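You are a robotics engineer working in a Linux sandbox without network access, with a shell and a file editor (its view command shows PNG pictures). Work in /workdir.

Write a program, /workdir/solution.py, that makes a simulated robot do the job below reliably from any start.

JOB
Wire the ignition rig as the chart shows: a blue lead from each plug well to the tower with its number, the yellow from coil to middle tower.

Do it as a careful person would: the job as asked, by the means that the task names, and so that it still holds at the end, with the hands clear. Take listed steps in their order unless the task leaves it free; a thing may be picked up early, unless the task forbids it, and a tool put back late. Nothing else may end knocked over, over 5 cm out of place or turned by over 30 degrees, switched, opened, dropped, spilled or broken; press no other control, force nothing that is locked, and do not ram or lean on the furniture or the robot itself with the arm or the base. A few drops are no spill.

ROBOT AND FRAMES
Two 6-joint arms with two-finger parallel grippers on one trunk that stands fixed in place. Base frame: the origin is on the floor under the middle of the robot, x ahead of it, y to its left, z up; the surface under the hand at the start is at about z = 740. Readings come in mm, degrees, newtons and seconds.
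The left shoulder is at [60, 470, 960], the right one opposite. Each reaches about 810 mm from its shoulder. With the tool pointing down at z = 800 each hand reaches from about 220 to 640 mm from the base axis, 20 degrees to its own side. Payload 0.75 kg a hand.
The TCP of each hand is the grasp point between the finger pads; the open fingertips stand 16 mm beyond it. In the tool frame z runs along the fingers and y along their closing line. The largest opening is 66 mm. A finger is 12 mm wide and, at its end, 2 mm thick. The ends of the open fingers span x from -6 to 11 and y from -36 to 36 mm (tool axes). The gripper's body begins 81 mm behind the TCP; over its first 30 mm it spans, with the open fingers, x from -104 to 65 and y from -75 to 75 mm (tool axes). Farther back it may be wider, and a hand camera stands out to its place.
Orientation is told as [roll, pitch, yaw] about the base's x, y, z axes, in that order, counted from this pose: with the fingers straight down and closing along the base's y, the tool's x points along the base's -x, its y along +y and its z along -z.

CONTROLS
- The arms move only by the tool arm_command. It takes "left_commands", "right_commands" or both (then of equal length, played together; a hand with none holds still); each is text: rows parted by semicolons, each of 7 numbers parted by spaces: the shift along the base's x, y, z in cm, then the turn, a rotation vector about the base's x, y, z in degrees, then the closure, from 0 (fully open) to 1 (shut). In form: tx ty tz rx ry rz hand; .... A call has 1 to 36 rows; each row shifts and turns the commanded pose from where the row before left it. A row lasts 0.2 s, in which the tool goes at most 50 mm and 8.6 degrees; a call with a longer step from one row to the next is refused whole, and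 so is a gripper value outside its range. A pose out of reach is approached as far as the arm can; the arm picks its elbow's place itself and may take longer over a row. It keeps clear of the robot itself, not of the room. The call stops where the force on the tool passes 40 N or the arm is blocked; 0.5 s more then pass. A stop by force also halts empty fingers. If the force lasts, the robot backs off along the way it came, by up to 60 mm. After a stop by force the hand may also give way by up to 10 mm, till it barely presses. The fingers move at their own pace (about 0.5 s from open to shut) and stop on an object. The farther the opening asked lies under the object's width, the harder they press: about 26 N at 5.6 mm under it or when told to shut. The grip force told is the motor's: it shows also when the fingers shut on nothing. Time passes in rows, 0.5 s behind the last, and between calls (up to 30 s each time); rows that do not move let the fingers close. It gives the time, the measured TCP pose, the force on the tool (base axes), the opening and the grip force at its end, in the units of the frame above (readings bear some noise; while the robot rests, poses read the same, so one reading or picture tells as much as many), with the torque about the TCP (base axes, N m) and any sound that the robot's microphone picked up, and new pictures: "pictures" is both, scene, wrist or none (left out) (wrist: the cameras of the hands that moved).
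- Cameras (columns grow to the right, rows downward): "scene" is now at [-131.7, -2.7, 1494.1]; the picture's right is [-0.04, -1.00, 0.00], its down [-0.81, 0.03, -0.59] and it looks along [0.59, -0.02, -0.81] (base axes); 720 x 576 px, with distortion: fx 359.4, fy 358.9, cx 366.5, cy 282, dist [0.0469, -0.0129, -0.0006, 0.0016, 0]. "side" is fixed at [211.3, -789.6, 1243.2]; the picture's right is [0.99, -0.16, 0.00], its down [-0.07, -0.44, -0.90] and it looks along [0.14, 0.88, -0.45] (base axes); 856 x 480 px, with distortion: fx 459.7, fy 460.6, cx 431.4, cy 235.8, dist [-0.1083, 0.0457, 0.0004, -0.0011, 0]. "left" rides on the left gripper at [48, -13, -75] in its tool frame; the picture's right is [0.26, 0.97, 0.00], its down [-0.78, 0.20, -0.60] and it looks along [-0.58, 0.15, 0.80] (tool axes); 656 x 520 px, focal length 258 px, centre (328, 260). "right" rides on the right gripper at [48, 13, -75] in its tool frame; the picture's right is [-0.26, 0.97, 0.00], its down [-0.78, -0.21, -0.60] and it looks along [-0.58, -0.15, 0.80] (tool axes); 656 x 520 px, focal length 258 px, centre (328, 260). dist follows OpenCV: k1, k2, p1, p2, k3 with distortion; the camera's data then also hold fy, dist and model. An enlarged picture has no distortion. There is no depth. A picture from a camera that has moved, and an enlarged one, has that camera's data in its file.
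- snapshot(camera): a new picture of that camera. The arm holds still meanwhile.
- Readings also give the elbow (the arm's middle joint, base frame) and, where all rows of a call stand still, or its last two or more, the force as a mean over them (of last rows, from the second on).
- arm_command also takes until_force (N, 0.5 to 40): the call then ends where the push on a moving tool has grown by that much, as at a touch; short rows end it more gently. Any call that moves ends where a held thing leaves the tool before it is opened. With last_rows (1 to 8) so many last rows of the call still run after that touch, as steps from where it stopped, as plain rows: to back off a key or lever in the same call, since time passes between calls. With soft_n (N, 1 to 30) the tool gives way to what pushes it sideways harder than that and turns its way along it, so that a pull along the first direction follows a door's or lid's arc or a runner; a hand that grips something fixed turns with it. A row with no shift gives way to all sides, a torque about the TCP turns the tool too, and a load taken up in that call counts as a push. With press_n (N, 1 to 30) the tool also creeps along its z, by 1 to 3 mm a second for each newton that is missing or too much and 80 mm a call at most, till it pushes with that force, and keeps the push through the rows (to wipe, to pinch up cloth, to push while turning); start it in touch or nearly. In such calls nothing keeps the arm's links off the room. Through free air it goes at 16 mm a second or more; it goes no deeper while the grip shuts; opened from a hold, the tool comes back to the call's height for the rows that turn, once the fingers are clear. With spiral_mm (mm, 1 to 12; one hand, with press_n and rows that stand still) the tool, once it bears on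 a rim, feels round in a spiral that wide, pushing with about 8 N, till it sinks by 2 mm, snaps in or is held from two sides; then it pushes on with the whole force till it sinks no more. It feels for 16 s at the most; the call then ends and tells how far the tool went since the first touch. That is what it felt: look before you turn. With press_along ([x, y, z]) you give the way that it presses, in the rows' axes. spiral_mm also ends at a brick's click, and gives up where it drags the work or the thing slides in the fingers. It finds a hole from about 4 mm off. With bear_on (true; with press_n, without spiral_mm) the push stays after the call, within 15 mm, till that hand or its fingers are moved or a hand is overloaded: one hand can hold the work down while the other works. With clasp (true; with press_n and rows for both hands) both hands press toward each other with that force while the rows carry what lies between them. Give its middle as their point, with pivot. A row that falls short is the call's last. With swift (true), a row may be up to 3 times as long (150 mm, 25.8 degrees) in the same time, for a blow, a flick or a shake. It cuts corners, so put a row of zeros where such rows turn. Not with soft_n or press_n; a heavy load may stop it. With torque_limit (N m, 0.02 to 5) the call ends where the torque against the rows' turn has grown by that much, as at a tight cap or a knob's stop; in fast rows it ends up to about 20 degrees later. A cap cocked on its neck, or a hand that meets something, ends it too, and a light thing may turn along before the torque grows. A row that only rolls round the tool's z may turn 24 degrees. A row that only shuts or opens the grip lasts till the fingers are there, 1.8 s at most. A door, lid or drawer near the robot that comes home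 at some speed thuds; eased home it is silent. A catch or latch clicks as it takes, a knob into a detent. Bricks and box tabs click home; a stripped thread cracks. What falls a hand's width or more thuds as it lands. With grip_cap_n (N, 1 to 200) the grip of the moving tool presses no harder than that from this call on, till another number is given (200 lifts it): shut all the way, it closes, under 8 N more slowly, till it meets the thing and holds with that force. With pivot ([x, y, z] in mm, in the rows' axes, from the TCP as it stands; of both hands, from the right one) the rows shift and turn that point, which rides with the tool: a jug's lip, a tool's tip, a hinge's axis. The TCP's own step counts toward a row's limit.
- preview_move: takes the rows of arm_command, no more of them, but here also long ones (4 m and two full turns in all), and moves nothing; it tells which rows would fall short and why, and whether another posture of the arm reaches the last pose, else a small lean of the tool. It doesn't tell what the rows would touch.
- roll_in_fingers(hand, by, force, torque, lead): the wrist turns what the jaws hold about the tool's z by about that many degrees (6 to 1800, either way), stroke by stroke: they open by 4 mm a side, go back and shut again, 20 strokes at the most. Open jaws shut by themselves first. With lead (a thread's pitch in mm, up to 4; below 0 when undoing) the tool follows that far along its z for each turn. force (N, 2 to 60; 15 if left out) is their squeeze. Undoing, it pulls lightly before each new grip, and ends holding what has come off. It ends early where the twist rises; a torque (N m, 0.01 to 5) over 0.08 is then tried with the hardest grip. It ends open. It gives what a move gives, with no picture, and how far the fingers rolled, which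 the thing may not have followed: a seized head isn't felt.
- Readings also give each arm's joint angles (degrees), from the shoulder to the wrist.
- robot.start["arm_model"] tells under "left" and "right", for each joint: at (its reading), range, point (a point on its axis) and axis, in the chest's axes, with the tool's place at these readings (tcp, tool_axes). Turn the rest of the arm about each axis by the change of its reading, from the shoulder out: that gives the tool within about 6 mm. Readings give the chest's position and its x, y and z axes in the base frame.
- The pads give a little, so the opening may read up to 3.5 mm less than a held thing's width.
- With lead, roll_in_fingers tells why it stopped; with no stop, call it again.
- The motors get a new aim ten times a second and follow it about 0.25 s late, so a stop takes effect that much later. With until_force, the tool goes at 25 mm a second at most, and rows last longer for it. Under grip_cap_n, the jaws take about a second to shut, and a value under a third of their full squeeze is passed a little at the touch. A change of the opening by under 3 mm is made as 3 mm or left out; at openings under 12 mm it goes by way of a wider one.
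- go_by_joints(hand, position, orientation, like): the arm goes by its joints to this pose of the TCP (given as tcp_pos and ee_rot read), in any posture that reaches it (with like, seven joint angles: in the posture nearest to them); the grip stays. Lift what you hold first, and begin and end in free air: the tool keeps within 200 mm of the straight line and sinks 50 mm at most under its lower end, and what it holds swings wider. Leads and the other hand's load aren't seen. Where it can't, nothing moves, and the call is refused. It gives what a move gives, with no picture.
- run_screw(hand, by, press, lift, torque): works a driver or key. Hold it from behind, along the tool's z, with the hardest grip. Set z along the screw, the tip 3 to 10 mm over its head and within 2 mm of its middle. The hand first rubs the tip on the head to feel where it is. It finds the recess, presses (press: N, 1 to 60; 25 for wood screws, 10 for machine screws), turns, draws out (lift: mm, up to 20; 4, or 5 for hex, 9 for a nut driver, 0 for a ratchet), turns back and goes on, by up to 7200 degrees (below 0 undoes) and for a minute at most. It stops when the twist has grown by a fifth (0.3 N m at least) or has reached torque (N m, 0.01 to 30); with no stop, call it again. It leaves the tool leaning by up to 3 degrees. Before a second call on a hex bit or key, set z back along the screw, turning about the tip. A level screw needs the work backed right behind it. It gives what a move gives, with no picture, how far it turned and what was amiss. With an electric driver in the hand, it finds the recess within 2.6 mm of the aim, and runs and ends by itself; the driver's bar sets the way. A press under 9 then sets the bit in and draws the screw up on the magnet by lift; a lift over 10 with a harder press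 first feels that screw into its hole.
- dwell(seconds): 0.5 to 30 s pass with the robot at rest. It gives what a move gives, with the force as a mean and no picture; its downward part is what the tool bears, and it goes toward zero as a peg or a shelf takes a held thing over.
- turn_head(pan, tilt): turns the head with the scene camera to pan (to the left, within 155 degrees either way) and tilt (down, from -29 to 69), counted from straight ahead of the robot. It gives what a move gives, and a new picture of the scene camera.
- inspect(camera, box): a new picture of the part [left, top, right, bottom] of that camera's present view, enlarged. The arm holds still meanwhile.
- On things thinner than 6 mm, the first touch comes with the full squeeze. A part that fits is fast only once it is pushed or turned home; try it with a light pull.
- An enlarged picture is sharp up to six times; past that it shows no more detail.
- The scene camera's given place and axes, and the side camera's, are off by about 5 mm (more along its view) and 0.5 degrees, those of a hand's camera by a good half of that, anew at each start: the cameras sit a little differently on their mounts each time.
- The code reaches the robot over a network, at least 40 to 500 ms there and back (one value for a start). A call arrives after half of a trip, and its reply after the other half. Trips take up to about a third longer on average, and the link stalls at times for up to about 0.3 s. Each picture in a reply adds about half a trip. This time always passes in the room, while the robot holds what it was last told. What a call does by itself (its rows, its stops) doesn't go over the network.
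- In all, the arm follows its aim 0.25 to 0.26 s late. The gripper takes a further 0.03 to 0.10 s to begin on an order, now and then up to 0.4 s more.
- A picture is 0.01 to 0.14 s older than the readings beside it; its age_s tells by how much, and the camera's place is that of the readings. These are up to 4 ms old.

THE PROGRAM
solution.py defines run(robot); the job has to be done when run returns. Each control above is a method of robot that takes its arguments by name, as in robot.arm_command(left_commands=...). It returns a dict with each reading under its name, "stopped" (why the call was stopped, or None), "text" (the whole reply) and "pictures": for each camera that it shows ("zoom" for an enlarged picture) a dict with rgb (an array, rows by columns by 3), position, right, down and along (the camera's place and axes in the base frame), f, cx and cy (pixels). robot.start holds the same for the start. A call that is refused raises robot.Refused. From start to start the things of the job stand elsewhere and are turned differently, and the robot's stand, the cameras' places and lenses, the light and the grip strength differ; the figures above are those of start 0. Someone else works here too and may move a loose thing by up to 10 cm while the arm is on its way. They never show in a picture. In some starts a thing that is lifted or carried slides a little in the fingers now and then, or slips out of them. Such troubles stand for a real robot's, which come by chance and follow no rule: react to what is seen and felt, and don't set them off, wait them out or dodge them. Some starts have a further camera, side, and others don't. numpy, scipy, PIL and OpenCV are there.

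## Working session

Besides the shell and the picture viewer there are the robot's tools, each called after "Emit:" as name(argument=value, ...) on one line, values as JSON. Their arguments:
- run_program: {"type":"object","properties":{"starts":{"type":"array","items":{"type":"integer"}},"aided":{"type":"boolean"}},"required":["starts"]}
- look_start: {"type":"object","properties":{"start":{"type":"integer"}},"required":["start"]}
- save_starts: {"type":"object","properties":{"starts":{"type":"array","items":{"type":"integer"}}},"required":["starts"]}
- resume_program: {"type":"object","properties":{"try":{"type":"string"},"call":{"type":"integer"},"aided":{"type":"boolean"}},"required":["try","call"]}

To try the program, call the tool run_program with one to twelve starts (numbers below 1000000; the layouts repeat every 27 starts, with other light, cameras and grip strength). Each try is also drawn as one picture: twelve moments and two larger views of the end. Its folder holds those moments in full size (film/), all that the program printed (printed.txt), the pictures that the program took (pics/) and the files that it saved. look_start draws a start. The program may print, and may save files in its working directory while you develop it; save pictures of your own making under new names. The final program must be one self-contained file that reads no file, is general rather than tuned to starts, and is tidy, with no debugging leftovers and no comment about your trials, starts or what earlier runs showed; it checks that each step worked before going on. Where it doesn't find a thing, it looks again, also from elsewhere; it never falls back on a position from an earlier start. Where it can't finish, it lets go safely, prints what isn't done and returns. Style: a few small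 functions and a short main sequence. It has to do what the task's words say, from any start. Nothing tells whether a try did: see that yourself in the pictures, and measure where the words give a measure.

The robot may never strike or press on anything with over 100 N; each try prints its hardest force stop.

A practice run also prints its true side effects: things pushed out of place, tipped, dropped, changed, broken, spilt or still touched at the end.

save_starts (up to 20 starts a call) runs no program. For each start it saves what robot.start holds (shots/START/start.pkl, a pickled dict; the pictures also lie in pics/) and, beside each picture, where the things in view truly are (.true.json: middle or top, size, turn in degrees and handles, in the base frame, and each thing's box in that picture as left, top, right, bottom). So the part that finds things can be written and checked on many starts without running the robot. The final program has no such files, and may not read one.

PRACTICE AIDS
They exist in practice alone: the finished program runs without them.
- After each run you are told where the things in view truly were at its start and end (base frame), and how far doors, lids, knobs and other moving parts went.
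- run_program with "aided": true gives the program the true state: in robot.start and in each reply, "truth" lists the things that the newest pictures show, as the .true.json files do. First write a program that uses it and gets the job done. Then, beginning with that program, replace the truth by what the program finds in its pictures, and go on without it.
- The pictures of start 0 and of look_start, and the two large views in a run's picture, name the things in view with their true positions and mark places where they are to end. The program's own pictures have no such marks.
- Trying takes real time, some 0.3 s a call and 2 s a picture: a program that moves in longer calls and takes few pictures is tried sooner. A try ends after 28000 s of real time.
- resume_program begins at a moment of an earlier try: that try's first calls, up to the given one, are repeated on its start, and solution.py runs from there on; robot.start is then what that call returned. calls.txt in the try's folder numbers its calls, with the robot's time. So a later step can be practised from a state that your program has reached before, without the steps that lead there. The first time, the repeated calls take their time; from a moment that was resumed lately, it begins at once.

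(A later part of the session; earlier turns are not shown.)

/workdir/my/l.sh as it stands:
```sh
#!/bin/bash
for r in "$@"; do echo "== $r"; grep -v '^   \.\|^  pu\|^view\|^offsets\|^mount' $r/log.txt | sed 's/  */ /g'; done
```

Emit:
run_program(starts=[2721,2705,244,5400,5401,5402,5404,5409,5410,5412,5413,5415])

```text
start 2721: the program ran to its end; ended at 1229 s after 951 calls; force stops 5, the hardest at 53 N; side effects: none; picture: runs/047_start2721/film.png
truly, at the start (base frame, mm): ignition lead middle [249.0, -27.0, 745.0]; plug boot middle [240.0, 228.0, 749.0], turned -174.0 degrees; tower boot middle [258.0, -277.0, 748.0], turned 1.0 degrees; ignition lead middle [294.0, -83.0, 745.0]; plug boot middle [290.0, 172.0, 749.0], turned -176.0 degrees; tower boot middle [297.0, -332.0, 748.0], turned 0.0 degrees; ignition lead middle [336.0, -120.0, 745.0]; plug boot middle [336.0, 135.0, 749.0], turned -176.0 degrees; tower boot middle [336.0, -370.0, 748.0], turned -1.0 degrees; ignition lead middle [437.0, -138.0, 748.0]; plug boot middle [484.0, 111.0, 749.0], turned 173.0 degrees; tower boot middle [421.0, -386.0, 748.0], turned 0.0 degrees; coil lead middle [430.0, -144.0, 750.0]; tower boot middle [452.0, 24.0, 748.0], turned 176.0 degrees; tower boot middle [399.0, -311.0, 749.0], turned -15.0 degrees; flange nut middle [385.0, 280.0, 746.0], turned -90.0 degrees
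truly, at the end (base frame, mm): ignition lead middle [249.0, -27.0, 745.0]; plug boot middle [242.0, 228.0, 750.0], turned -178.0 degrees; tower boot middle [251.0, -277.0, 748.0], turned -2.0 degrees; ignition lead middle [294.0, -83.0, 745.0]; plug boot middle [291.0, 173.0, 749.0], turned -179.0 degrees; tower boot middle [299.0, -332.0, 749.0], turned -179.0 degrees; ignition lead middle [348.0, -172.0, 775.0]; plug boot middle [478.0, -90.0, 801.0], turned -87.0 degrees; tower boot middle [480.0, -251.0, 792.0], turned 94.0 degrees; ignition lead middle [362.0, -74.0, 782.0]; plug boot middle [486.0, 50.0, 802.0], turned 90.0 degrees; tower boot middle [480.0, -199.0, 792.0], turned 89.0 degrees; coil lead middle [397.0, -230.0, 747.0]; tower boot middle [409.0, -61.0, 749.0], turned 176.0 degrees; tower boot middle [398.0, -399.0, 749.0], turned -2.0 degrees; camshaft middle [351.0, 529.0, 774.0], turned -90.0 degrees
Setback: a hand was stopped on its way.
Setback: a boot doesn't lie where it seemed to.
Setback: a boot doesn't lie where it seemed to.
Setback: a boot doesn't lie where it seemed to.
Setback: a boot doesn't lie where it seemed to.
Setback: a boot doesn't lie where it seemed to.
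Setback: a boot can't be taken.
Setback: a boot lies out of reach.
Setback: a boot doesn't lie where it seemed to.
Setback: a boot can't be taken.
Setback: a boot doesn't lie where it seemed to.
Setback: a boot doesn't lie where it seemed to.
Setback: a boot doesn't lie where it seemed to.
Setback: a boot can't be taken.
Setback: a boot can't be taken.
Setback: a boot can't be taken.
Setback: a boot can't be taken.
Setback: a boot can't be taken.
Setback: a boot can't be taken.
Setback: a boot can't be taken.
Setback: a boot can't be taken.
Setback: a boot can't be taken.
Setback: a boot can't be taken.
Setback: a boot can't be taken.
Setback: a boot can't be taken.
Setback: a boot can't be taken.
Setback: a boot can't be taken.
Setback: a boot can't be taken.
Setback: a boot can't be taken.
Not plugged: well 1, well 3, well 4, tower 1, tower 3, tower middle, coil

start 2705: the program ran to its end; ended at 931 s after 663 calls; force stops 0; side effects: none; picture: runs/047_start2705/film.png
truly, at the start (base frame, mm): ignition lead middle [227.0, -3.0, 745.0]; plug boot middle [227.0, 252.0, 749.0], turned -176.0 degrees; tower boot middle [227.0, -253.0, 748.0], turned -1.0 degrees; ignition lead middle [290.0, 11.0, 745.0]; plug boot middle [297.0, 266.0, 749.0], turned -178.0 degrees; tower boot middle [283.0, -238.0, 748.0], turned -2.0 degrees; ignition lead middle [336.0, -20.0, 745.0]; plug boot middle [336.0, 235.0, 749.0], turned -175.0 degrees; tower boot middle [336.0, -270.0, 748.0], turned 178.0 degrees; ignition lead middle [427.0, 35.0, 745.0]; plug boot middle [463.0, 284.0, 749.0], turned -178.0 degrees; tower boot middle [351.0, -202.0, 748.0], turned -18.0 degrees; coil lead middle [440.0, 35.0, 751.0]; tower boot middle [374.0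, 190.0, 749.0], turned 26.0 degrees; tower boot middle [481.0, -129.0, 748.0], turned -168.0 degrees; flange nut middle [385.0, 380.0, 746.0], turned -90.0 degrees
truly, at the end (base frame, mm): ignition lead middle [358.0, -36.0, 807.0]; plug boot middle [486.0, 80.0, 802.0], turned -90.0 degrees; tower boot middle [480.0, -151.0, 844.0], turned -93.0 degrees; ignition lead middle [378.0, 59.0, 801.0]; plug boot middle [486.0, 220.0, 802.0], turned -89.0 degrees; tower boot middle [480.0, -98.0, 844.0], turned -95.0 degrees; ignition lead middle [353.0, -69.0, 774.0]; plug boot middle [486.0, 10.0, 802.0], turned -82.0 degrees; tower boot middle [480.0, -151.0, 792.0], turned 100.0 degrees; ignition lead middle [362.0, 27.0, 776.0]; plug boot middle [486.0, 150.0, 802.0], turned 90.0 degrees; tower boot middle [480.0, -99.0, 792.0], turned 92.0 degrees; coil lead middle [389.0, -186.0, 809.0]; tower boot middle [480.0, -245.0, 802.0], turned -89.0 degrees; tower boot middle [480.0, -125.0, 818.0], turned -89.0 degrees; flange nut middle [385.0, 430.0, 746.0], turned -90.0 degrees
All five leads are plugged in.

start 244: the program ran to its end; ended at 1096 s after 681 calls; force stops 0; side effects: none; picture: runs/047_start244/film.png
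truly, at the start (base frame, mm): ignition lead middle [283.0, -52.0, 745.0]; plug boot middle [273.0, 203.0, 749.0], turned -174.0 degrees; tower boot middle [293.0, -301.0, 748.0], turned 2.0 degrees; ignition lead middle [349.0, 64.0, 745.0]; plug boot middle [369.0, 317.0, 749.0], turned -11.0 degrees; tower boot middle [364.0, -184.0, 748.0], turned 13.0 degrees; ignition lead middle [415.0, -103.0, 749.0]; plug boot middle [526.0, 122.0, 759.0], turned -82.0 degrees; tower boot middle [372.0, -345.0, 748.0], turned 180.0 degrees; ignition lead middle [510.0, -91.0, 745.0]; plug boot middle [508.0, 164.0, 749.0], turned 4.0 degrees; tower boot middle [479.0, -337.0, 748.0], turned 168.0 degrees; coil lead middle [594.0, -108.0, 768.0]; tower boot middle [466.0, -3.0, 749.0], turned -137.0 degrees; tower boot middle [727.0, -185.0, 830.0], turned 67.0 degrees; flange nut middle [435.0, 330.0, 746.0], turned -90.0 degrees
truly, at the end (base frame, mm): ignition lead middle [408.0, -86.0, 808.0]; plug boot middle [536.0, 30.0, 802.0], turned -86.0 degrees; tower boot middle [530.0, -201.0, 844.0], turned 99.0 degrees; ignition lead middle [428.0, 10.0, 802.0]; plug boot middle [536.0, 170.0, 802.0], turned 91.0 degrees; tower boot middle [530.0, -148.0, 844.0], turned 93.0 degrees; ignition lead middle [411.0, -22.0, 776.0]; plug boot middle [536.0, 100.0, 802.0], turned 90.0 degrees; tower boot middle [530.0, -149.0, 792.0], turned -93.0 degrees; ignition lead middle [402.0, -120.0, 775.0]; plug boot middle [536.0, -40.0, 802.0], turned -90.0 degrees; tower boot middle [530.0, -201.0, 792.0], turned 93.0 degrees; coil lead middle [440.0, -235.0, 802.0]; tower boot middle [530.0, -295.0, 802.0], turned 92.0 degrees; tower boot middle [530.0, -175.0, 818.0], turned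 -180.0 degrees; large tappet middle [310.0, 435.0, 754.0], turned -90.0 degrees
Setback: a hand was stopped on its way.
All five leads are plugged in.

start 5400: the program ran to its end; ended at 833 s after 606 calls; force stops 0; side effects: none; picture: runs/047_start5400/film.png
truly, at the start (base frame, mm): ignition lead middle [224.0, -18.0, 745.0]; plug boot middle [223.0, 237.0, 749.0], turned -176.0 degrees; tower boot middle [225.0, -268.0, 748.0], turned 0.0 degrees; ignition lead middle [284.0, 75.0, 745.0]; plug boot middle [302.0, 330.0, 749.0], turned 180.0 degrees; tower boot middle [266.0, -174.0, 748.0], turned -5.0 degrees; ignition lead middle [296.0, -64.0, 745.0]; plug boot middle [316.0, 191.0, 749.0], turned 179.0 degrees; tower boot middle [277.0, -313.0, 748.0], turned -5.0 degrees; ignition lead middle [443.0, 66.0, 745.0]; plug boot middle [421.0, 320.0, 749.0], turned -173.0 degrees; tower boot middle [457.0, -183.0, 748.0], turned 158.0 degrees; coil lead middle [389.0, -48.0, 745.0]; tower boot middle [334.0, 112.0, 748.0], turned -159.0 degrees; tower boot middle [425.0, -213.0, 748.0], turned 9.0 degrees; wiring chart middle [734.0, -21.0, 873.0], turned -92.0 degrees
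truly, at the end (base frame, mm): ignition lead middle [358.0, -35.0, 808.0]; plug boot middle [486.0, 80.0, 802.0], turned -91.0 degrees; tower boot middle [480.0, -151.0, 844.0], turned -92.0 degrees; ignition lead middle [378.0, 59.0, 802.0]; plug boot middle [486.0, 220.0, 802.0], turned 84.0 degrees; tower boot middle [480.0, -98.0, 844.0], turned 115.0 degrees; ignition lead middle [352.0, -69.0, 774.0]; plug boot middle [486.0, 10.0, 802.0], turned -90.0 degrees; tower boot middle [480.0, -151.0, 792.0], turned -94.0 degrees; ignition lead middle [362.0, 26.0, 776.0]; plug boot middle [486.0, 150.0, 802.0], turned -87.0 degrees; tower boot middle [480.0, -99.0, 792.0], turned 91.0 degrees; coil lead middle [390.0, -185.0, 800.0]; tower boot middle [480.0, -245.0, 801.0], turned 85.0 degrees; tower boot middle [480.0, -125.0, 818.0], turned -94.0 degrees; flange nut middle [385.0, 430.0, 746.0], turned -90.0 degrees
All five leads are plugged in.

start 5401: the program ran to its end; ended at 1144 s after 668 calls; force stops 0; side effects: none; picture: runs/047_start5401/film.png
truly, at the start (base frame, mm): ignition lead middle [283.0, -52.0, 745.0]; plug boot middle [273.0, 203.0, 749.0], turned -174.0 degrees; tower boot middle [293.0, -301.0, 748.0], turned 2.0 degrees; ignition lead middle [349.0, 64.0, 745.0]; plug boot middle [369.0, 317.0, 749.0], turned -11.0 degrees; tower boot middle [364.0, -184.0, 748.0], turned 13.0 degrees; ignition lead middle [415.0, -103.0, 749.0]; plug boot middle [526.0, 122.0, 759.0], turned -82.0 degrees; tower boot middle [372.0, -345.0, 748.0], turned 180.0 degrees; ignition lead middle [510.0, -91.0, 745.0]; plug boot middle [508.0, 164.0, 749.0], turned 4.0 degrees; tower boot middle [479.0, -337.0, 748.0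], turned 168.0 degrees; coil lead middle [594.0, -108.0, 768.0]; tower boot middle [466.0, -3.0, 749.0], turned -137.0 degrees; tower boot middle [727.0, -185.0, 830.0], turned 67.0 degrees; flange nut middle [435.0, 330.0, 746.0], turned -90.0 degrees
truly, at the end (base frame, mm): ignition lead middle [408.0, -86.0, 808.0]; plug boot middle [536.0, 30.0, 802.0], turned -86.0 degrees; tower boot middle [530.0, -201.0, 844.0], turned -93.0 degrees; ignition lead middle [429.0, 9.0, 802.0]; plug boot middle [536.0, 170.0, 802.0], turned 90.0 degrees; tower boot middle [530.0, -149.0, 844.0], turned 91.0 degrees; ignition lead middle [412.0, -22.0, 775.0]; plug boot middle [536.0, 100.0, 802.0], turned 90.0 degrees; tower boot middle [530.0, -149.0, 792.0], turned -100.0 degrees; ignition lead middle [402.0, -120.0, 774.0]; plug boot middle [536.0, -40.0, 802.0], turned -88.0 degrees; tower boot middle [530.0, -201.0, 792.0], turned 92.0 degrees; coil lead middle [440.0, -235.0, 802.0]; tower boot middle [530.0, -295.0, 802.0], turned 91.0 degrees; tower boot middle [530.0, -175.0, 818.0], turned -94.0 degrees; large tappet middle [310.0, 435.0, 754.0], turned -90.0 degrees
Setback: a hand was stopped on its way.
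All five leads are plugged in.

start 5402: the program ran to its end; ended at 903 s after 612 calls; force stops 0; side effects: none; picture: runs/047_start5402/film.png
truly, at the start (base frame, mm): ignition lead middle [233.0, -62.0, 745.0]; plug boot middle [227.0, 193.0, 749.0], turned -175.0 degrees; tower boot middle [239.0, -311.0, 748.0], turned 1.0 degrees; ignition lead middle [285.0, -57.0, 745.0]; plug boot middle [294.0, 198.0, 749.0], turned -178.0 degrees; tower boot middle [276.0, -306.0, 748.0], turned -3.0 degrees; ignition lead middle [335.0, -54.0, 745.0]; plug boot middle [340.0, 201.0, 749.0], turned -178.0 degrees; tower boot middle [329.0, -303.0, 748.0], turned -2.0 degrees; ignition lead middle [373.0, -13.0, 745.0]; plug boot middle [378.0, 242.0, 749.0], turned -177.0 degrees; tower boot middle [368.0, -262.0, 748.0], turned -2.0 degrees; coil lead middle [414.0, -13.0, 745.0]; tower boot middle [410.0, 156.0, 748.0], turned 2.0 degrees; tower boot middle [419.0, -183.0, 748.0], turned -178.0 degrees; flange nut middle [385.0, 330.0, 746.0], turned -90.0 degrees
truly, at the end (base frame, mm): ignition lead middle [358.0, -86.0, 807.0]; plug boot middle [486.0, 30.0, 802.0], turned -86.0 degrees; tower boot middle [480.0, -201.0, 844.0], turned -93.0 degrees; ignition lead middle [379.0, 10.0, 801.0]; plug boot middle [486.0, 170.0, 802.0], turned 88.0 degrees; tower boot middle [480.0, -148.0, 844.0], turned 134.0 degrees; ignition lead middle [352.0, -119.0, 775.0]; plug boot middle [486.0, -40.0, 802.0], turned -87.0 degrees; tower boot middle [480.0, -201.0, 792.0], turned 53.0 degrees; ignition lead middle [362.0, -24.0, 776.0]; plug boot middle [486.0, 100.0, 802.0], turned -79.0 degrees; tower boot middle [480.0, -149.0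, 792.0], turned 91.0 degrees; coil lead middle [390.0, -235.0, 803.0]; tower boot middle [480.0, -295.0, 802.0], turned 93.0 degrees; tower boot middle [480.0, -175.0, 818.0], turned -95.0 degrees; large tappet middle [260.0, 435.0, 754.0], turned -90.0 degrees
All five leads are plugged in.

start 5404: the program ran to its end; ended at 801 s after 535 calls; force stops 0; side effects: none; picture: runs/047_start5404/film.png
truly, at the start (base frame, mm): ignition lead middle [267.0, 70.0, 745.0]; plug boot middle [297.0, 323.0, 749.0], turned -12.0 degrees; tower boot middle [246.0, -179.0, 749.0], turned 175.0 degrees; ignition lead middle [281.0, -47.0, 747.0]; plug boot middle [279.0, 208.0, 756.0], turned 175.0 degrees; tower boot middle [287.0, -296.0, 749.0], turned 0.0 degrees; ignition lead middle [323.0, -56.0, 745.0]; plug boot middle [322.0, 199.0, 749.0], turned -176.0 degrees; tower boot middle [324.0, -306.0, 748.0], turned 0.0 degrees; ignition lead middle [385.0, 27.0, 745.0]; plug boot middle [408.0, 281.0, 749.0], turned 179.0 degrees; tower boot middle [362.0, -222.0, 748.0], turned -6.0 degrees; coil lead middle [440.0, 20.0, 745.0]; tower boot middle [438.0, 190.0, 748.0], turned 1.0 degrees; tower boot middle [442.0, -149.0, 748.0], turned -179.0 degrees
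truly, at the end (base frame, mm): ignition lead middle [358.0, -35.0, 809.0]; plug boot middle [486.0, 80.0, 802.0], turned -92.0 degrees; tower boot middle [480.0, -151.0, 844.0], turned -93.0 degrees; ignition lead middle [379.0, 59.0, 803.0]; plug boot middle [486.0, 220.0, 802.0], turned 91.0 degrees; tower boot middle [480.0, -98.0, 844.0], turned 89.0 degrees; ignition lead middle [352.0, -70.0, 775.0]; plug boot middle [486.0, 10.0, 802.0], turned -85.0 degrees; tower boot middle [480.0, -151.0, 792.0], turned 91.0 degrees; ignition lead middle [362.0, 27.0, 776.0]; plug boot middle [486.0, 150.0, 802.0], turned -81.0 degrees; tower boot middle [480.0, -99.0, 792.0], turned 100.0 degrees; coil lead middle [390.0, -185.0, 803.0]; tower boot middle [480.0, -245.0, 802.0], turned 92.0 degrees; tower boot middle [480.0, -125.0, 818.0], turned -152.0 degrees; flange nut middle [385.0, 430.0, 746.0], turned -90.0 degrees
All five leads are plugged in.

start 5409: the program ran to its end; ended at 685 s after 591 calls; force stops 0; side effects: none; picture: runs/047_start5409/film.png
truly, at the start (base frame, mm): ignition lead middle [236.0, 19.0, 745.0]; plug boot middle [246.0, 274.0, 749.0], turned -178.0 degrees; tower boot middle [227.0, -230.0, 748.0], turned -3.0 degrees; ignition lead middle [291.0, 11.0, 745.0]; plug boot middle [293.0, 266.0, 749.0], turned -177.0 degrees; tower boot middle [288.0, -239.0, 748.0], turned -1.0 degrees; ignition lead middle [332.0, -7.0, 745.0]; plug boot middle [339.0, 247.0, 749.0], turned -178.0 degrees; tower boot middle [325.0, -257.0, 748.0], turned -2.0 degrees; ignition lead middle [381.0, -12.0, 745.0]; plug boot middle [384.0, 243.0, 749.0], turned -177.0 degrees; tower boot middle [378.0, -261.0, 748.0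], turned -1.0 degrees; coil lead middle [450.0, -106.0, 745.0]; tower boot middle [439.0, 64.0, 748.0], turned 4.0 degrees; tower boot middle [461.0, -275.0, 748.0], turned -176.0 degrees
truly, at the end (base frame, mm): ignition lead middle [358.0, -35.0, 808.0]; plug boot middle [486.0, 80.0, 802.0], turned -90.0 degrees; tower boot middle [480.0, -151.0, 844.0], turned -92.0 degrees; ignition lead middle [378.0, 59.0, 802.0]; plug boot middle [486.0, 220.0, 802.0], turned -98.0 degrees; tower boot middle [480.0, -99.0, 844.0], turned -151.0 degrees; ignition lead middle [352.0, -69.0, 774.0]; plug boot middle [486.0, 10.0, 802.0], turned -87.0 degrees; tower boot middle [480.0, -151.0, 792.0], turned -101.0 degrees; ignition lead middle [362.0, 27.0, 775.0]; plug boot middle [486.0, 150.0, 802.0], turned 70.0 degrees; tower boot middle [480.0, -99.0, 792.0], turned -98.0 degrees; coil lead middle [390.0, -185.0, 802.0]; tower boot middle [480.0, -245.0, 802.0], turned 90.0 degrees; tower boot middle [480.0, -125.0, 818.0], turned -92.0 degrees; flange nut middle [385.0, 430.0, 746.0], turned -90.0 degrees
All five leads are plugged in.

start 5410: the program ran to its end; ended at 825 s after 659 calls; force stops 0; side effects: none; picture: runs/047_start5410/film.png
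truly, at the start (base frame, mm): ignition lead middle [254.0, 1.0, 745.0]; plug boot middle [253.0, 256.0, 749.0], turned -176.0 degrees; tower boot middle [255.0, -249.0, 748.0], turned 0.0 degrees; ignition lead middle [291.0, 7.0, 745.0]; plug boot middle [291.0, 262.0, 749.0], turned -176.0 degrees; tower boot middle [291.0, -242.0, 748.0], turned -1.0 degrees; ignition lead middle [328.0, 3.0, 745.0]; plug boot middle [326.0, 259.0, 749.0], turned -176.0 degrees; tower boot middle [330.0, -246.0, 748.0], turned 0.0 degrees; ignition lead middle [388.0, 57.0, 745.0]; plug boot middle [411.0, 311.0, 749.0], turned 179.0 degrees; tower boot middle [366.0, -192.0, 748.0], turned -6.0 degrees; coil lead middle [458.0, -91.0, 745.0]; tower boot middle [467.0, 78.0, 748.0], turned -3.0 degrees; tower boot middle [449.0, -260.0, 748.0], turned 177.0 degrees; flange nut middle [385.0, 380.0, 746.0], turned -90.0 degrees
truly, at the end (base frame, mm): ignition lead middle [358.0, -36.0, 808.0]; plug boot middle [486.0, 80.0, 802.0], turned -92.0 degrees; tower boot middle [480.0, -151.0, 844.0], turned -91.0 degrees; ignition lead middle [378.0, 59.0, 802.0]; plug boot middle [486.0, 220.0, 802.0], turned -77.0 degrees; tower boot middle [480.0, -99.0, 844.0], turned -98.0 degrees; ignition lead middle [352.0, -72.0, 773.0]; plug boot middle [486.0, 10.0, 802.0], turned -89.0 degrees; tower boot middle [480.0, -151.0, 792.0], turned -96.0 degrees; ignition lead middle [362.0, 25.0, 776.0]; plug boot middle [486.0, 150.0, 802.0], turned 47.0 degrees; tower boot middle [480.0, -99.0, 792.0], turned -98.0 degrees; coil lead middle [391.0, -185.0, 799.0]; tower boot middle [480.0, -245.0, 802.0], turned 91.0 degrees; tower boot middle [480.0, -125.0, 818.0], turned -92.0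 degrees; flange nut middle [385.0, 430.0, 746.0], turned -90.0 degrees
Setback: a boot sits badly in the fingers.
Setback: a boot sits badly in the fingers.
All five leads are plugged in.

start 5412: the program ran to its end; ended at 927 s after 694 calls; force stops 0; side effects: none; picture: runs/047_start5412/film.png
truly, at the start (base frame, mm): ignition lead middle [229.0, -7.0, 745.0]; plug boot middle [230.0, 248.0, 749.0], turned -177.0 degrees; tower boot middle [227.0, -256.0, 748.0], turned -1.0 degrees; ignition lead middle [280.0, -1.0, 745.0]; plug boot middle [274.0, 254.0, 749.0], turned -175.0 degrees; tower boot middle [287.0, -251.0, 748.0], turned 1.0 degrees; ignition lead middle [322.0, -44.0, 745.0]; plug boot middle [314.0, 211.0, 749.0], turned -174.0 degrees; tower boot middle [331.0, -294.0, 748.0], turned 1.0 degrees; ignition lead middle [424.0, -20.0, 745.0]; plug boot middle [422.0, 235.0, 749.0], turned -176.0 degrees; tower boot middle [426.0, -270.0, 748.0], turned 0.0 degrees; coil lead middle [455.0, -20.0, 745.0]; tower boot middle [458.0, 149.0, 748.0], turned -1.0 degrees; tower boot middle [453.0, -190.0, 748.0], turned 179.0 degrees; flange nut middle [385.0, 380.0, 746.0], turned -90.0 degrees
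truly, at the end (base frame, mm): ignition lead middle [358.0, -36.0, 808.0]; plug boot middle [486.0, 80.0, 802.0], turned -92.0 degrees; tower boot middle [480.0, -151.0, 844.0], turned -92.0 degrees; ignition lead middle [378.0, 59.0, 802.0]; plug boot middle [486.0, 220.0, 802.0], turned -84.0 degrees; tower boot middle [480.0, -99.0, 844.0], turned -100.0 degrees; ignition lead middle [352.0, -68.0, 774.0]; plug boot middle [486.0, 10.0, 802.0], turned -90.0 degrees; tower boot middle [480.0, -151.0, 792.0], turned -93.0 degrees; ignition lead middle [362.0, 27.0, 776.0]; plug boot middle [486.0, 150.0, 802.0], turned 91.0 degrees; tower boot middle [480.0, -99.0, 792.0], turned 112.0 degrees; coil lead middle [389.0, -185.0, 805.0]; tower boot middle [480.0, -245.0, 802.0], turned 90.0 degrees; tower boot middle [480.0, -125.0, 818.0], turned 89.0 degrees; flange nut middle [385.0, 430.0, 746.0], turned -90.0 degrees
All five leads are plugged in.

start 5413: the program ran to its end; ended at 882 s after 725 calls; force stops 0; side effects: none; picture: runs/047_start5413/film.png
truly, at the start (base frame, mm): ignition lead middle [223.0, 80.0, 745.0]; plug boot middle [222.0, 335.0, 749.0], turned -176.0 degrees; tower boot middle [224.0, -170.0, 748.0], turned 0.0 degrees; ignition lead middle [282.0, 16.0, 745.0]; plug boot middle [280.0, 271.0, 749.0], turned -176.0 degrees; tower boot middle [284.0, -233.0, 748.0], turned 0.0 degrees; ignition lead middle [460.0, 84.0, 745.0]; plug boot middle [460.0, 339.0, 749.0], turned -176.0 degrees; tower boot middle [460.0, -165.0, 748.0], turned -1.0 degrees; ignition lead middle [389.0, -2.0, 745.0]; plug boot middle [371.0, 252.0, 749.0], turned -172.0 degrees; tower boot middle [408.0, -251.0, 748.0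], turned 4.0 degrees; coil lead middle [431.0, 21.0, 745.0]; tower boot middle [443.0, 190.0, 748.0], turned -4.0 degrees; tower boot middle [419.0, -148.0, 748.0], turned 176.0 degrees
truly, at the end (base frame, mm): ignition lead middle [358.0, 14.0, 808.0]; plug boot middle [486.0, 130.0, 802.0], turned -92.0 degrees; tower boot middle [480.0, -101.0, 844.0], turned -95.0 degrees; ignition lead middle [378.0, 110.0, 802.0]; plug boot middle [486.0, 270.0, 802.0], turned -87.0 degrees; tower boot middle [480.0, -49.0, 844.0], turned -96.0 degrees; ignition lead middle [361.0, 77.0, 775.0]; plug boot middle [486.0, 200.0, 802.0], turned -88.0 degrees; tower boot middle [480.0, -49.0, 792.0], turned -94.0 degrees; ignition lead middle [352.0, -22.0, 773.0]; plug boot middle [486.0, 60.0, 802.0], turned 78.0 degrees; tower boot middle [480.0, -101.0, 792.0], turned 103.0 degrees; coil lead middle [389.0, -134.0, 806.0]; tower boot middle [480.0, -75.0, 818.0], turned -91.0 degrees; tower boot middle [480.0, -195.0, 802.0], turned -90.0 degrees; flange nut middle [385.0, 430.0, 746.0], turned -90.0 degrees
Setback: a boot sits badly in the fingers.
All five leads are plugged in.

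start 5415: the program ran to its end; ended at 873 s after 582 calls; force stops 0; side effects: none; picture: runs/047_start5415/film.png
truly, at the start (base frame, mm): ignition lead middle [261.0, 44.0, 745.0]; plug boot middle [297.0, 296.0, 749.0], turned 177.0 degrees; tower boot middle [224.0, -203.0, 748.0], turned 176.0 degrees; ignition lead middle [286.0, 31.0, 751.0]; plug boot middle [241.0, 281.0, 750.0], turned -161.0 degrees; tower boot middle [302.0, -218.0, 748.0], turned -1.0 degrees; ignition lead middle [311.0, -113.0, 745.0]; plug boot middle [311.0, 142.0, 749.0], turned -177.0 degrees; tower boot middle [309.0, -363.0, 748.0], turned 2.0 degrees; ignition lead middle [359.0, -48.0, 745.0]; plug boot middle [356.0, 207.0, 749.0], turned -175.0 degrees; tower boot middle [363.0, -298.0, 748.0], turned 0.0 degrees; coil lead middle [430.0, -109.0, 745.0]; tower boot middle [406.0, 59.0, 748.0], turned 9.0 degrees; tower boot middle [455.0, -277.0, 748.0], turned -172.0 degrees; flange nut middle [385.0, 330.0, 746.0], turned -90.0 degrees
truly, at the end (base frame, mm): ignition lead middle [358.0, -84.0, 808.0]; plug boot middle [486.0, 30.0, 802.0], turned 97.0 degrees; tower boot middle [480.0, -201.0, 844.0], turned -91.0 degrees; ignition lead middle [377.0, 8.0, 802.0]; plug boot middle [486.0, 170.0, 802.0], turned -89.0 degrees; tower boot middle [480.0, -149.0, 844.0], turned -91.0 degrees; ignition lead middle [352.0, -119.0, 775.0]; plug boot middle [486.0, -40.0, 802.0], turned -89.0 degrees; tower boot middle [480.0, -201.0, 792.0], turned -85.0 degrees; ignition lead middle [362.0, -23.0, 775.0]; plug boot middle [486.0, 100.0, 802.0], turned 71.0 degrees; tower boot middle [480.0, -149.0, 792.0], turned -138.0 degrees; coil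 lead middle [390.0, -235.0, 802.0]; tower boot middle [480.0, -295.0, 802.0], turned 90.0 degrees; tower boot middle [480.0, -174.0, 818.0], turned 93.0 degrees; large tappet middle [260.0, 435.0, 754.0], turned -90.0 degrees
All five leads are plugged in.
```

```bash
cd /workdir && cp -r src src_047; grep '^mount\|^offsets\|^head' runs/047_start2721/log.txt; my/l.sh runs/047_start2721 | head -90 | cut -c1-220
```

```text
head [ 480.3 -234.7  740.3] [0.  0.  0.1] 0.44
mount [ 4.8  0.9 -6.6] 0.42 play 1.29
offsets [ 0.4 -0.2 -0.2 -0.6 -1.6 -2.2  4.   2.2 -0.5 -0.   0.  -0.1 -0.  -0.   0.  -0.2] cost 1.4
offsets [ 1.3 -0.5 -0.2 -1.7  1.1  0.4  4.5 11.  -0.6  0.  -0.   0.4 -0.4 -0.7 -0.5 -0.5  0.5] cost 24.1
offsets [ 1.3  0.5 -1.  -3.5  0.8  0.4 12.1  9.5 -0.3  0.  -0.1 -0.2 -0.1 -1.1 -0.6 -0.1  0.5 -0.4] cost 38.8
offsets [ 1.7  0.1 -0.5 -3.6  0.6  1.4 11.6 11.1  0.3  0.  -0.   0.2 -0.2 -0.6 -0.2  0.   0.4 -0.3  0. ] cost 55.6
offsets [ 1.4 -0.1  0.2 -3.8 -0.2  0.9 12.9 12.5 -0.7  0.1 -0.1 -0.3 -0.4 -0.4 -0.2  0.   0.7 -0.2 -0.2 -0.3] cost 61.8
offsets [ 1.5 -0.2  0.2 -4.1 -0.4  1.1 13.9 12.5  0.1  0.  -0.  -0.3 -0.1 -0.1 -0.1 -0.   0.3 -0.1 -0.1  0. ] cost 13.3
mount [ 0.3 -0.2  0.2] 0.34 play 1.02
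offsets [-0.  -0.8  0.7  0.8  0.9  0.9  8.   6.6 -1.5 -0.   0.  -0.1 -0.   0.   0.   0.1] cost 2.6
offsets [-0.2 -0.1  0.8  0.9 -0.3  0.8 10.2  9.  -4.9  0.   0.   0.1 -0.1 -0.2 -0.1 -0.1  0.1] cost 4.2
offsets [-0.3  0.1  1.2  0.5 -0.9  1.  10.3  8.5 -8.3  0.  -0.   0.1 -0.  -0.  -0.  -0.   0.2 -0.1] cost 6.2
offsets [-0.3 -0.2  1.3  0.6 -0.8  1.  10.1  8.6 -6.2  0.  -0.   0.1 -0.1 -0.  -0.  -0.1  0.2 -0.1  0. ] cost 8.0
offsets [-0.2 -0.1  0.4  0.8 -0.1  0.9 11.7 11.2 -3.4  0.1  0.  -0.1  0.  -0.1 -0.1 -0.1  0.  -0.1  0.   0.2] cost 10.7
offsets [-0.2 -0.1  0.3  0.9 -0.   0.9 11.8 11.4 -3.   0.   0.  -0.1  0.  -0.  -0.1 -0.   0.  -0.1  0.   0.1] cost 7.9
== runs/047_start2721
head [ 480.3 -234.7 740.3] [0. 0. 0.1] 0.44
survey 11 2 bg(-71,-157)-89 bb(-253,442)90 bb(-203,387)88 bg(-234,-47)-87 yg(-91,-82)-104 yg(-39,243)79 bb(-157,349)87 bg(-155,-141)-90 bg(-195,-103)-89
doubts [[18.0, 2.2, 18.0, 14.1], [18.0, 15.2, 10.9, 1.8], [17.6, 18.0, 2.1, 11.7]]
covers 1.00 True
lane [-222. -65. 0.]
take 12 left gray [-44. 242.2 10. ] off [-4.3 -1. 1.6] yaw 86 pitch -0 q 0.32 [0.48, -0.15, -0.86]
short [-0.5 -0.2 -0.2]
laden False True [ 51.3 46.8 79.3 -24.9 40.8 157.5]
held [ 3.9 -0.4 12.6] 10.60
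take 13 right gray [-94. -80.4 11.4] off [-2.9 2.3 3.2] yaw -104 pitch -2 q 0.40 [-0.08, -0.29, -0.96]
short [0.5 0.3 4.1]
laden False True [ 28.8 30.5 110.3 -17.4 52.7 143.7]
held [ 3.8 -1.9 13.8] 11.60
survey 14 2 bb(-111,328)50 bb(-251,442)90 bg(-145,-110)-56 bb(-202,387)88 yg(-218,263)87 bb(-157,349)87 yg(-212,-66)-89 bg(-240,-48)-90 bg(-195,-103)-89 bg(-155,-141)-90
doubts [[3.6, 18.0, 7.3, 4.5], [18.0, -2.2, 14.6, 18.0], [4.8, 14.0, -2.2, 10.5], [3.4, 18.0, 6.7, -1.3]]
crossing 15 [-161.2 267.6 7. ] 196 60
crossing 16 [-202. 205.9 7. ] 192 56
covers 1.00 True
lane [-98. 5. 0.]
take 17 left gray [-221.3 262.5 9. ] off [-2.8 -0.8 0.5] yaw 90 pitch 2 q 0.41 [-0.0, 0.31, -0.95]
short [ 0.2 -0.1 2.9]
laden False True [ 63.8 47.9 76. -5.2 76.5 157.5]
held [3. 0.1 9.4] 10.60
take 18 right gray [-216.1 -64.4 11. ] off [-3.1 2.4 2.6] yaw -87 pitch -1 q 0.40 [0.01, -0.3, -0.95]
short [0.7 0.8 0.7]
laden False True [ 44.2 21.3 131.5 -22.4 41.8 148.5]
held [ 2.2 -0.5 9.8] 10.60
survey 19 2 yg(-91,333)84 bb(-251,443)89 bb(-202,387)88 bb(-52,426)79 bg(-140,-55)-95 yg(-90,3)-87 bg(-156,-141)-90 bg(-193,-103)-88 bb(-157,349)87 bg(-241,-47)-91
doubts [[17.7, 18.0, 14.4, -1.9], [12.3, 10.8, -2.0, 15.0], [2.5, 18.0, 15.6, 17.1], [18.0, -2.1, 11.6, 18.0]]
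covers 0.00 False
tug right (array([ -91., -165., 0.]), -90)
take 20 right gray [-93.6 5.5 10.6] off [-2.6 2. 2.3] yaw -89 pitch 5 q 0.40 [0.02, -0.33, -0.94]
short [-0.4 -0.2 -1.5]
laden False True [ 41.6 39.8 94.9 -21.7 63.4 142.3]
held [2.9 0. 9.5] 10.60
survey 21 2 yg(-92,-171)-90 bb(-250,442)90 bb(-203,387)88 bb(-60,383)75 bg(-156,-142)-90 bg(-143,-97)-89 bg(-193,-103)-88 yg(-85,159)88 bg(-241,-48)-91 bb(-157,349)87
doubts [[18.0, 18.0, 14.9, -2.1], [11.2, 8.6, -2.2, 14.8], [9.5, 2.1, 9.4, 14.7], [-2.2, 10.9, 12.0, 18.0]]
covers 0.00 False
check 0
survey 22 2 yg(-93,-171)-90 bb(-203,387)88 bb(-60,383)74 bb(-251,442)89 bg(-156,-142)-90 bg(-142,-97)-90 bg(-193,-103)-88 yg(-85,159)88 bg(-241,-47)-91 bb(-157,349)87
doubts [[10.8, 8.5, -2.3, 14.7], [9.7, -1.8, 9.9, 15.8], [18.0, 18.0, 14.6, -1.9], [-2.2, 10.8, 11.5, 18.0]]
take 23 left black [-63.4 382.6 10.1] off [-3.1 -1. 1.7] yaw 77 pitch 1 q 0.42 [0.29, 0.1, -0.95]
short [-0.6 -0.4 -0.4]
laden False True [ 42.5 40.7 91.3 -24.3 54.4 139.5]
held [ 2.5 -0.2 11.3] 11.90
take 24 right gray [-144.8 -95.5 10.9] off [-1.8 2.3 2.6] yaw -93 pitch 3 q 0.35 [-0.0, -0.32, -0.95]
short [1.7 0.8 5.2]
laden False True [ 33.3 26.2 120.9 -25.2 49. 143.7]
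held [ 3.4 -2. 15.5] 12.20
sight 25 tower 2 held [ 3.6 -0.4 14.9] tilt 18 dtip [-0.2 -0.5 -2. ] 0.40 socket [ 0.2 -0. 0. ] 0.22 gap 15.50
sight 26 tower 2 held [ 3.6 -0.4 14.9] tilt 18 dtip [-0. -0. 0.] 0.38 socket [ 0.1 0. -0.2] 0.22 gap 15.50
SNAP 14 [15.4 -0.2 -0.1] [15.8 0.2 -0.4]
sight 27 well 2 held [ 1.5 0.8 11.1] tilt 19 dtip [-1.3 0.8 -1. ] 0.36 socket [ 0.9 0.5 -1.8] 0.20 gap 17.20
SNAP 17 [25.3 -0.6 0.9] [25.9 -0.7 0.7]
check 2
survey 28 2 yg(-93,-171)-90 bb(-251,442)90 bb(-203,387)88 yg(-83,159)87 bg(-162,-139)-94 bg(-193,-104)-88 bg(-241,-47)-91 bb(-156,351)87
doubts [[18.0, 14.8, -2.0], [10.2, -1.9, 15.0], [-1.8, 11.1, 18.0]]
take 29 left black [-158.7 350.7 9.9] off [-2.2 -0.8 1.4] yaw 90 pitch 1 q 0.45 [0.02, 0.33, -0.95]
short [ 0.4 -0.5 0.8]
laden False True [ 51. 39.4 93.7 -9.7 64.4 148.9]
held [2.2 0.6 9.7] 11.90
take 30 right gray [-164.4 -137.2 10.3] off [-2.1 2.4 2. ] yaw -94 pitch 1 q 0.39 [-0.03, -0.34, -0.94]
short [ 0.4 -0. 0. ]
laden False True [ 27.7 22.5 130.4 -28.1 41.3 143.4]
held [ 1.7 -2.2 10.8] 10.60
sight 31 tower 4 held [ 1.9 -0.5 10.5] tilt 20 dtip [ 0.3 -0.9 -0.1] 0.37 socket [-0.1 -0. 0.3] 0.25 gap 15.50
SNAP 23 [15.4 -0.6 -0.1] [16. -0.6 0.1]
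sight 32 well 4 held [2.1 0.7 7.5] tilt 20 dtip [-0.2 0.6 -2.4] 0.34 socket [ 0.7 0. -1.5] 0.12 gap 17.50
EVENT 450.3 {'stopped': 'stopped in row 6 (left hand): the force on the tool passed its limit at 40 N (the readings are from after the stop); the commanded pose is now the 
NOSNAP 26 [22.3 -1.3 -0.5]
EVENT 462.4 {'stopped': 'stopped in row 3 (left hand): the force on the tool passed its limit at 40 N (the readings are from after the stop); the commanded pose is now the 
EVENT 463.6 {'stopped': 'stopped in row 3 (left hand): the force on the tool passed its limit at 50 N (the readings are from after the stop); the commanded pose is now the 
TROUBLE a hand was stopped on its way
EVENT 468.6 {'stopped': 'stopped in row 3 (left hand): the force on the tool passed its limit at 53 N (the readings are from after the stop); the commanded pose is now the 
EVENT 472.6 {'stopped': 'stopped in row 3 (left hand): the force on the tool passed its limit at 40 N (the readings are from after the stop); the commanded pose is now the 
check 3
survey 33 4 yg(-93,-171)-90 bb(-250,442)90 bb(-202,387)88 bg(-83,158)87 bg(-193,-103)-88 bg(-241,-47)-91
doubts [[18.0, 8.6, 14.8, -2.2], [9.4, 18.0, -2.1, 14.9]]
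take 34 left black [-197. 314.3 8.3] off [14.6 9.4 0.3] yaw 96 pitch -20 q 0.16 [-0.08, 0.33, -0.94]
take 35 left black [-209.8 309.3 6.9] off [ 1.8 4.4 -1.1] yaw 96 pitch -34 q 0.16 [-0.08, 0.33, -0.94]
TROUBLE a boot doesn't lie where it seemed to
check 3
survey 36 4 yg(-93,-171)-91 bb(-251,442)90 bb(-203,387)88 bg(-83,158)87 bg(-193,-103)-88 bg(-241,-48)-91
doubts [[18.0, 8.6, 14.7, -1.9], [9.4, 18.0, -2.2, 14.8]]
take 37 left black [-210.1 323.4 24. ] off [ 0. 18.9 16. ] yaw 99 pitch -27 q 0.18 [-0.06, 0.34, -0.94]
take 38 left black [-208.2 311.2 34.9] off [ 1.9 6.7 26.9] yaw 100 pitch -27 q 0.16 [-0.06, 0.34, -0.94]
TROUBLE a boot doesn't lie where it seemed to
check 3
survey 39 4 yg(-93,-171)-90 bb(-251,443)89 bb(-203,387)88 bg(-83,158)86 bg(-193,-103)-88 bg(-241,-47)-91
```

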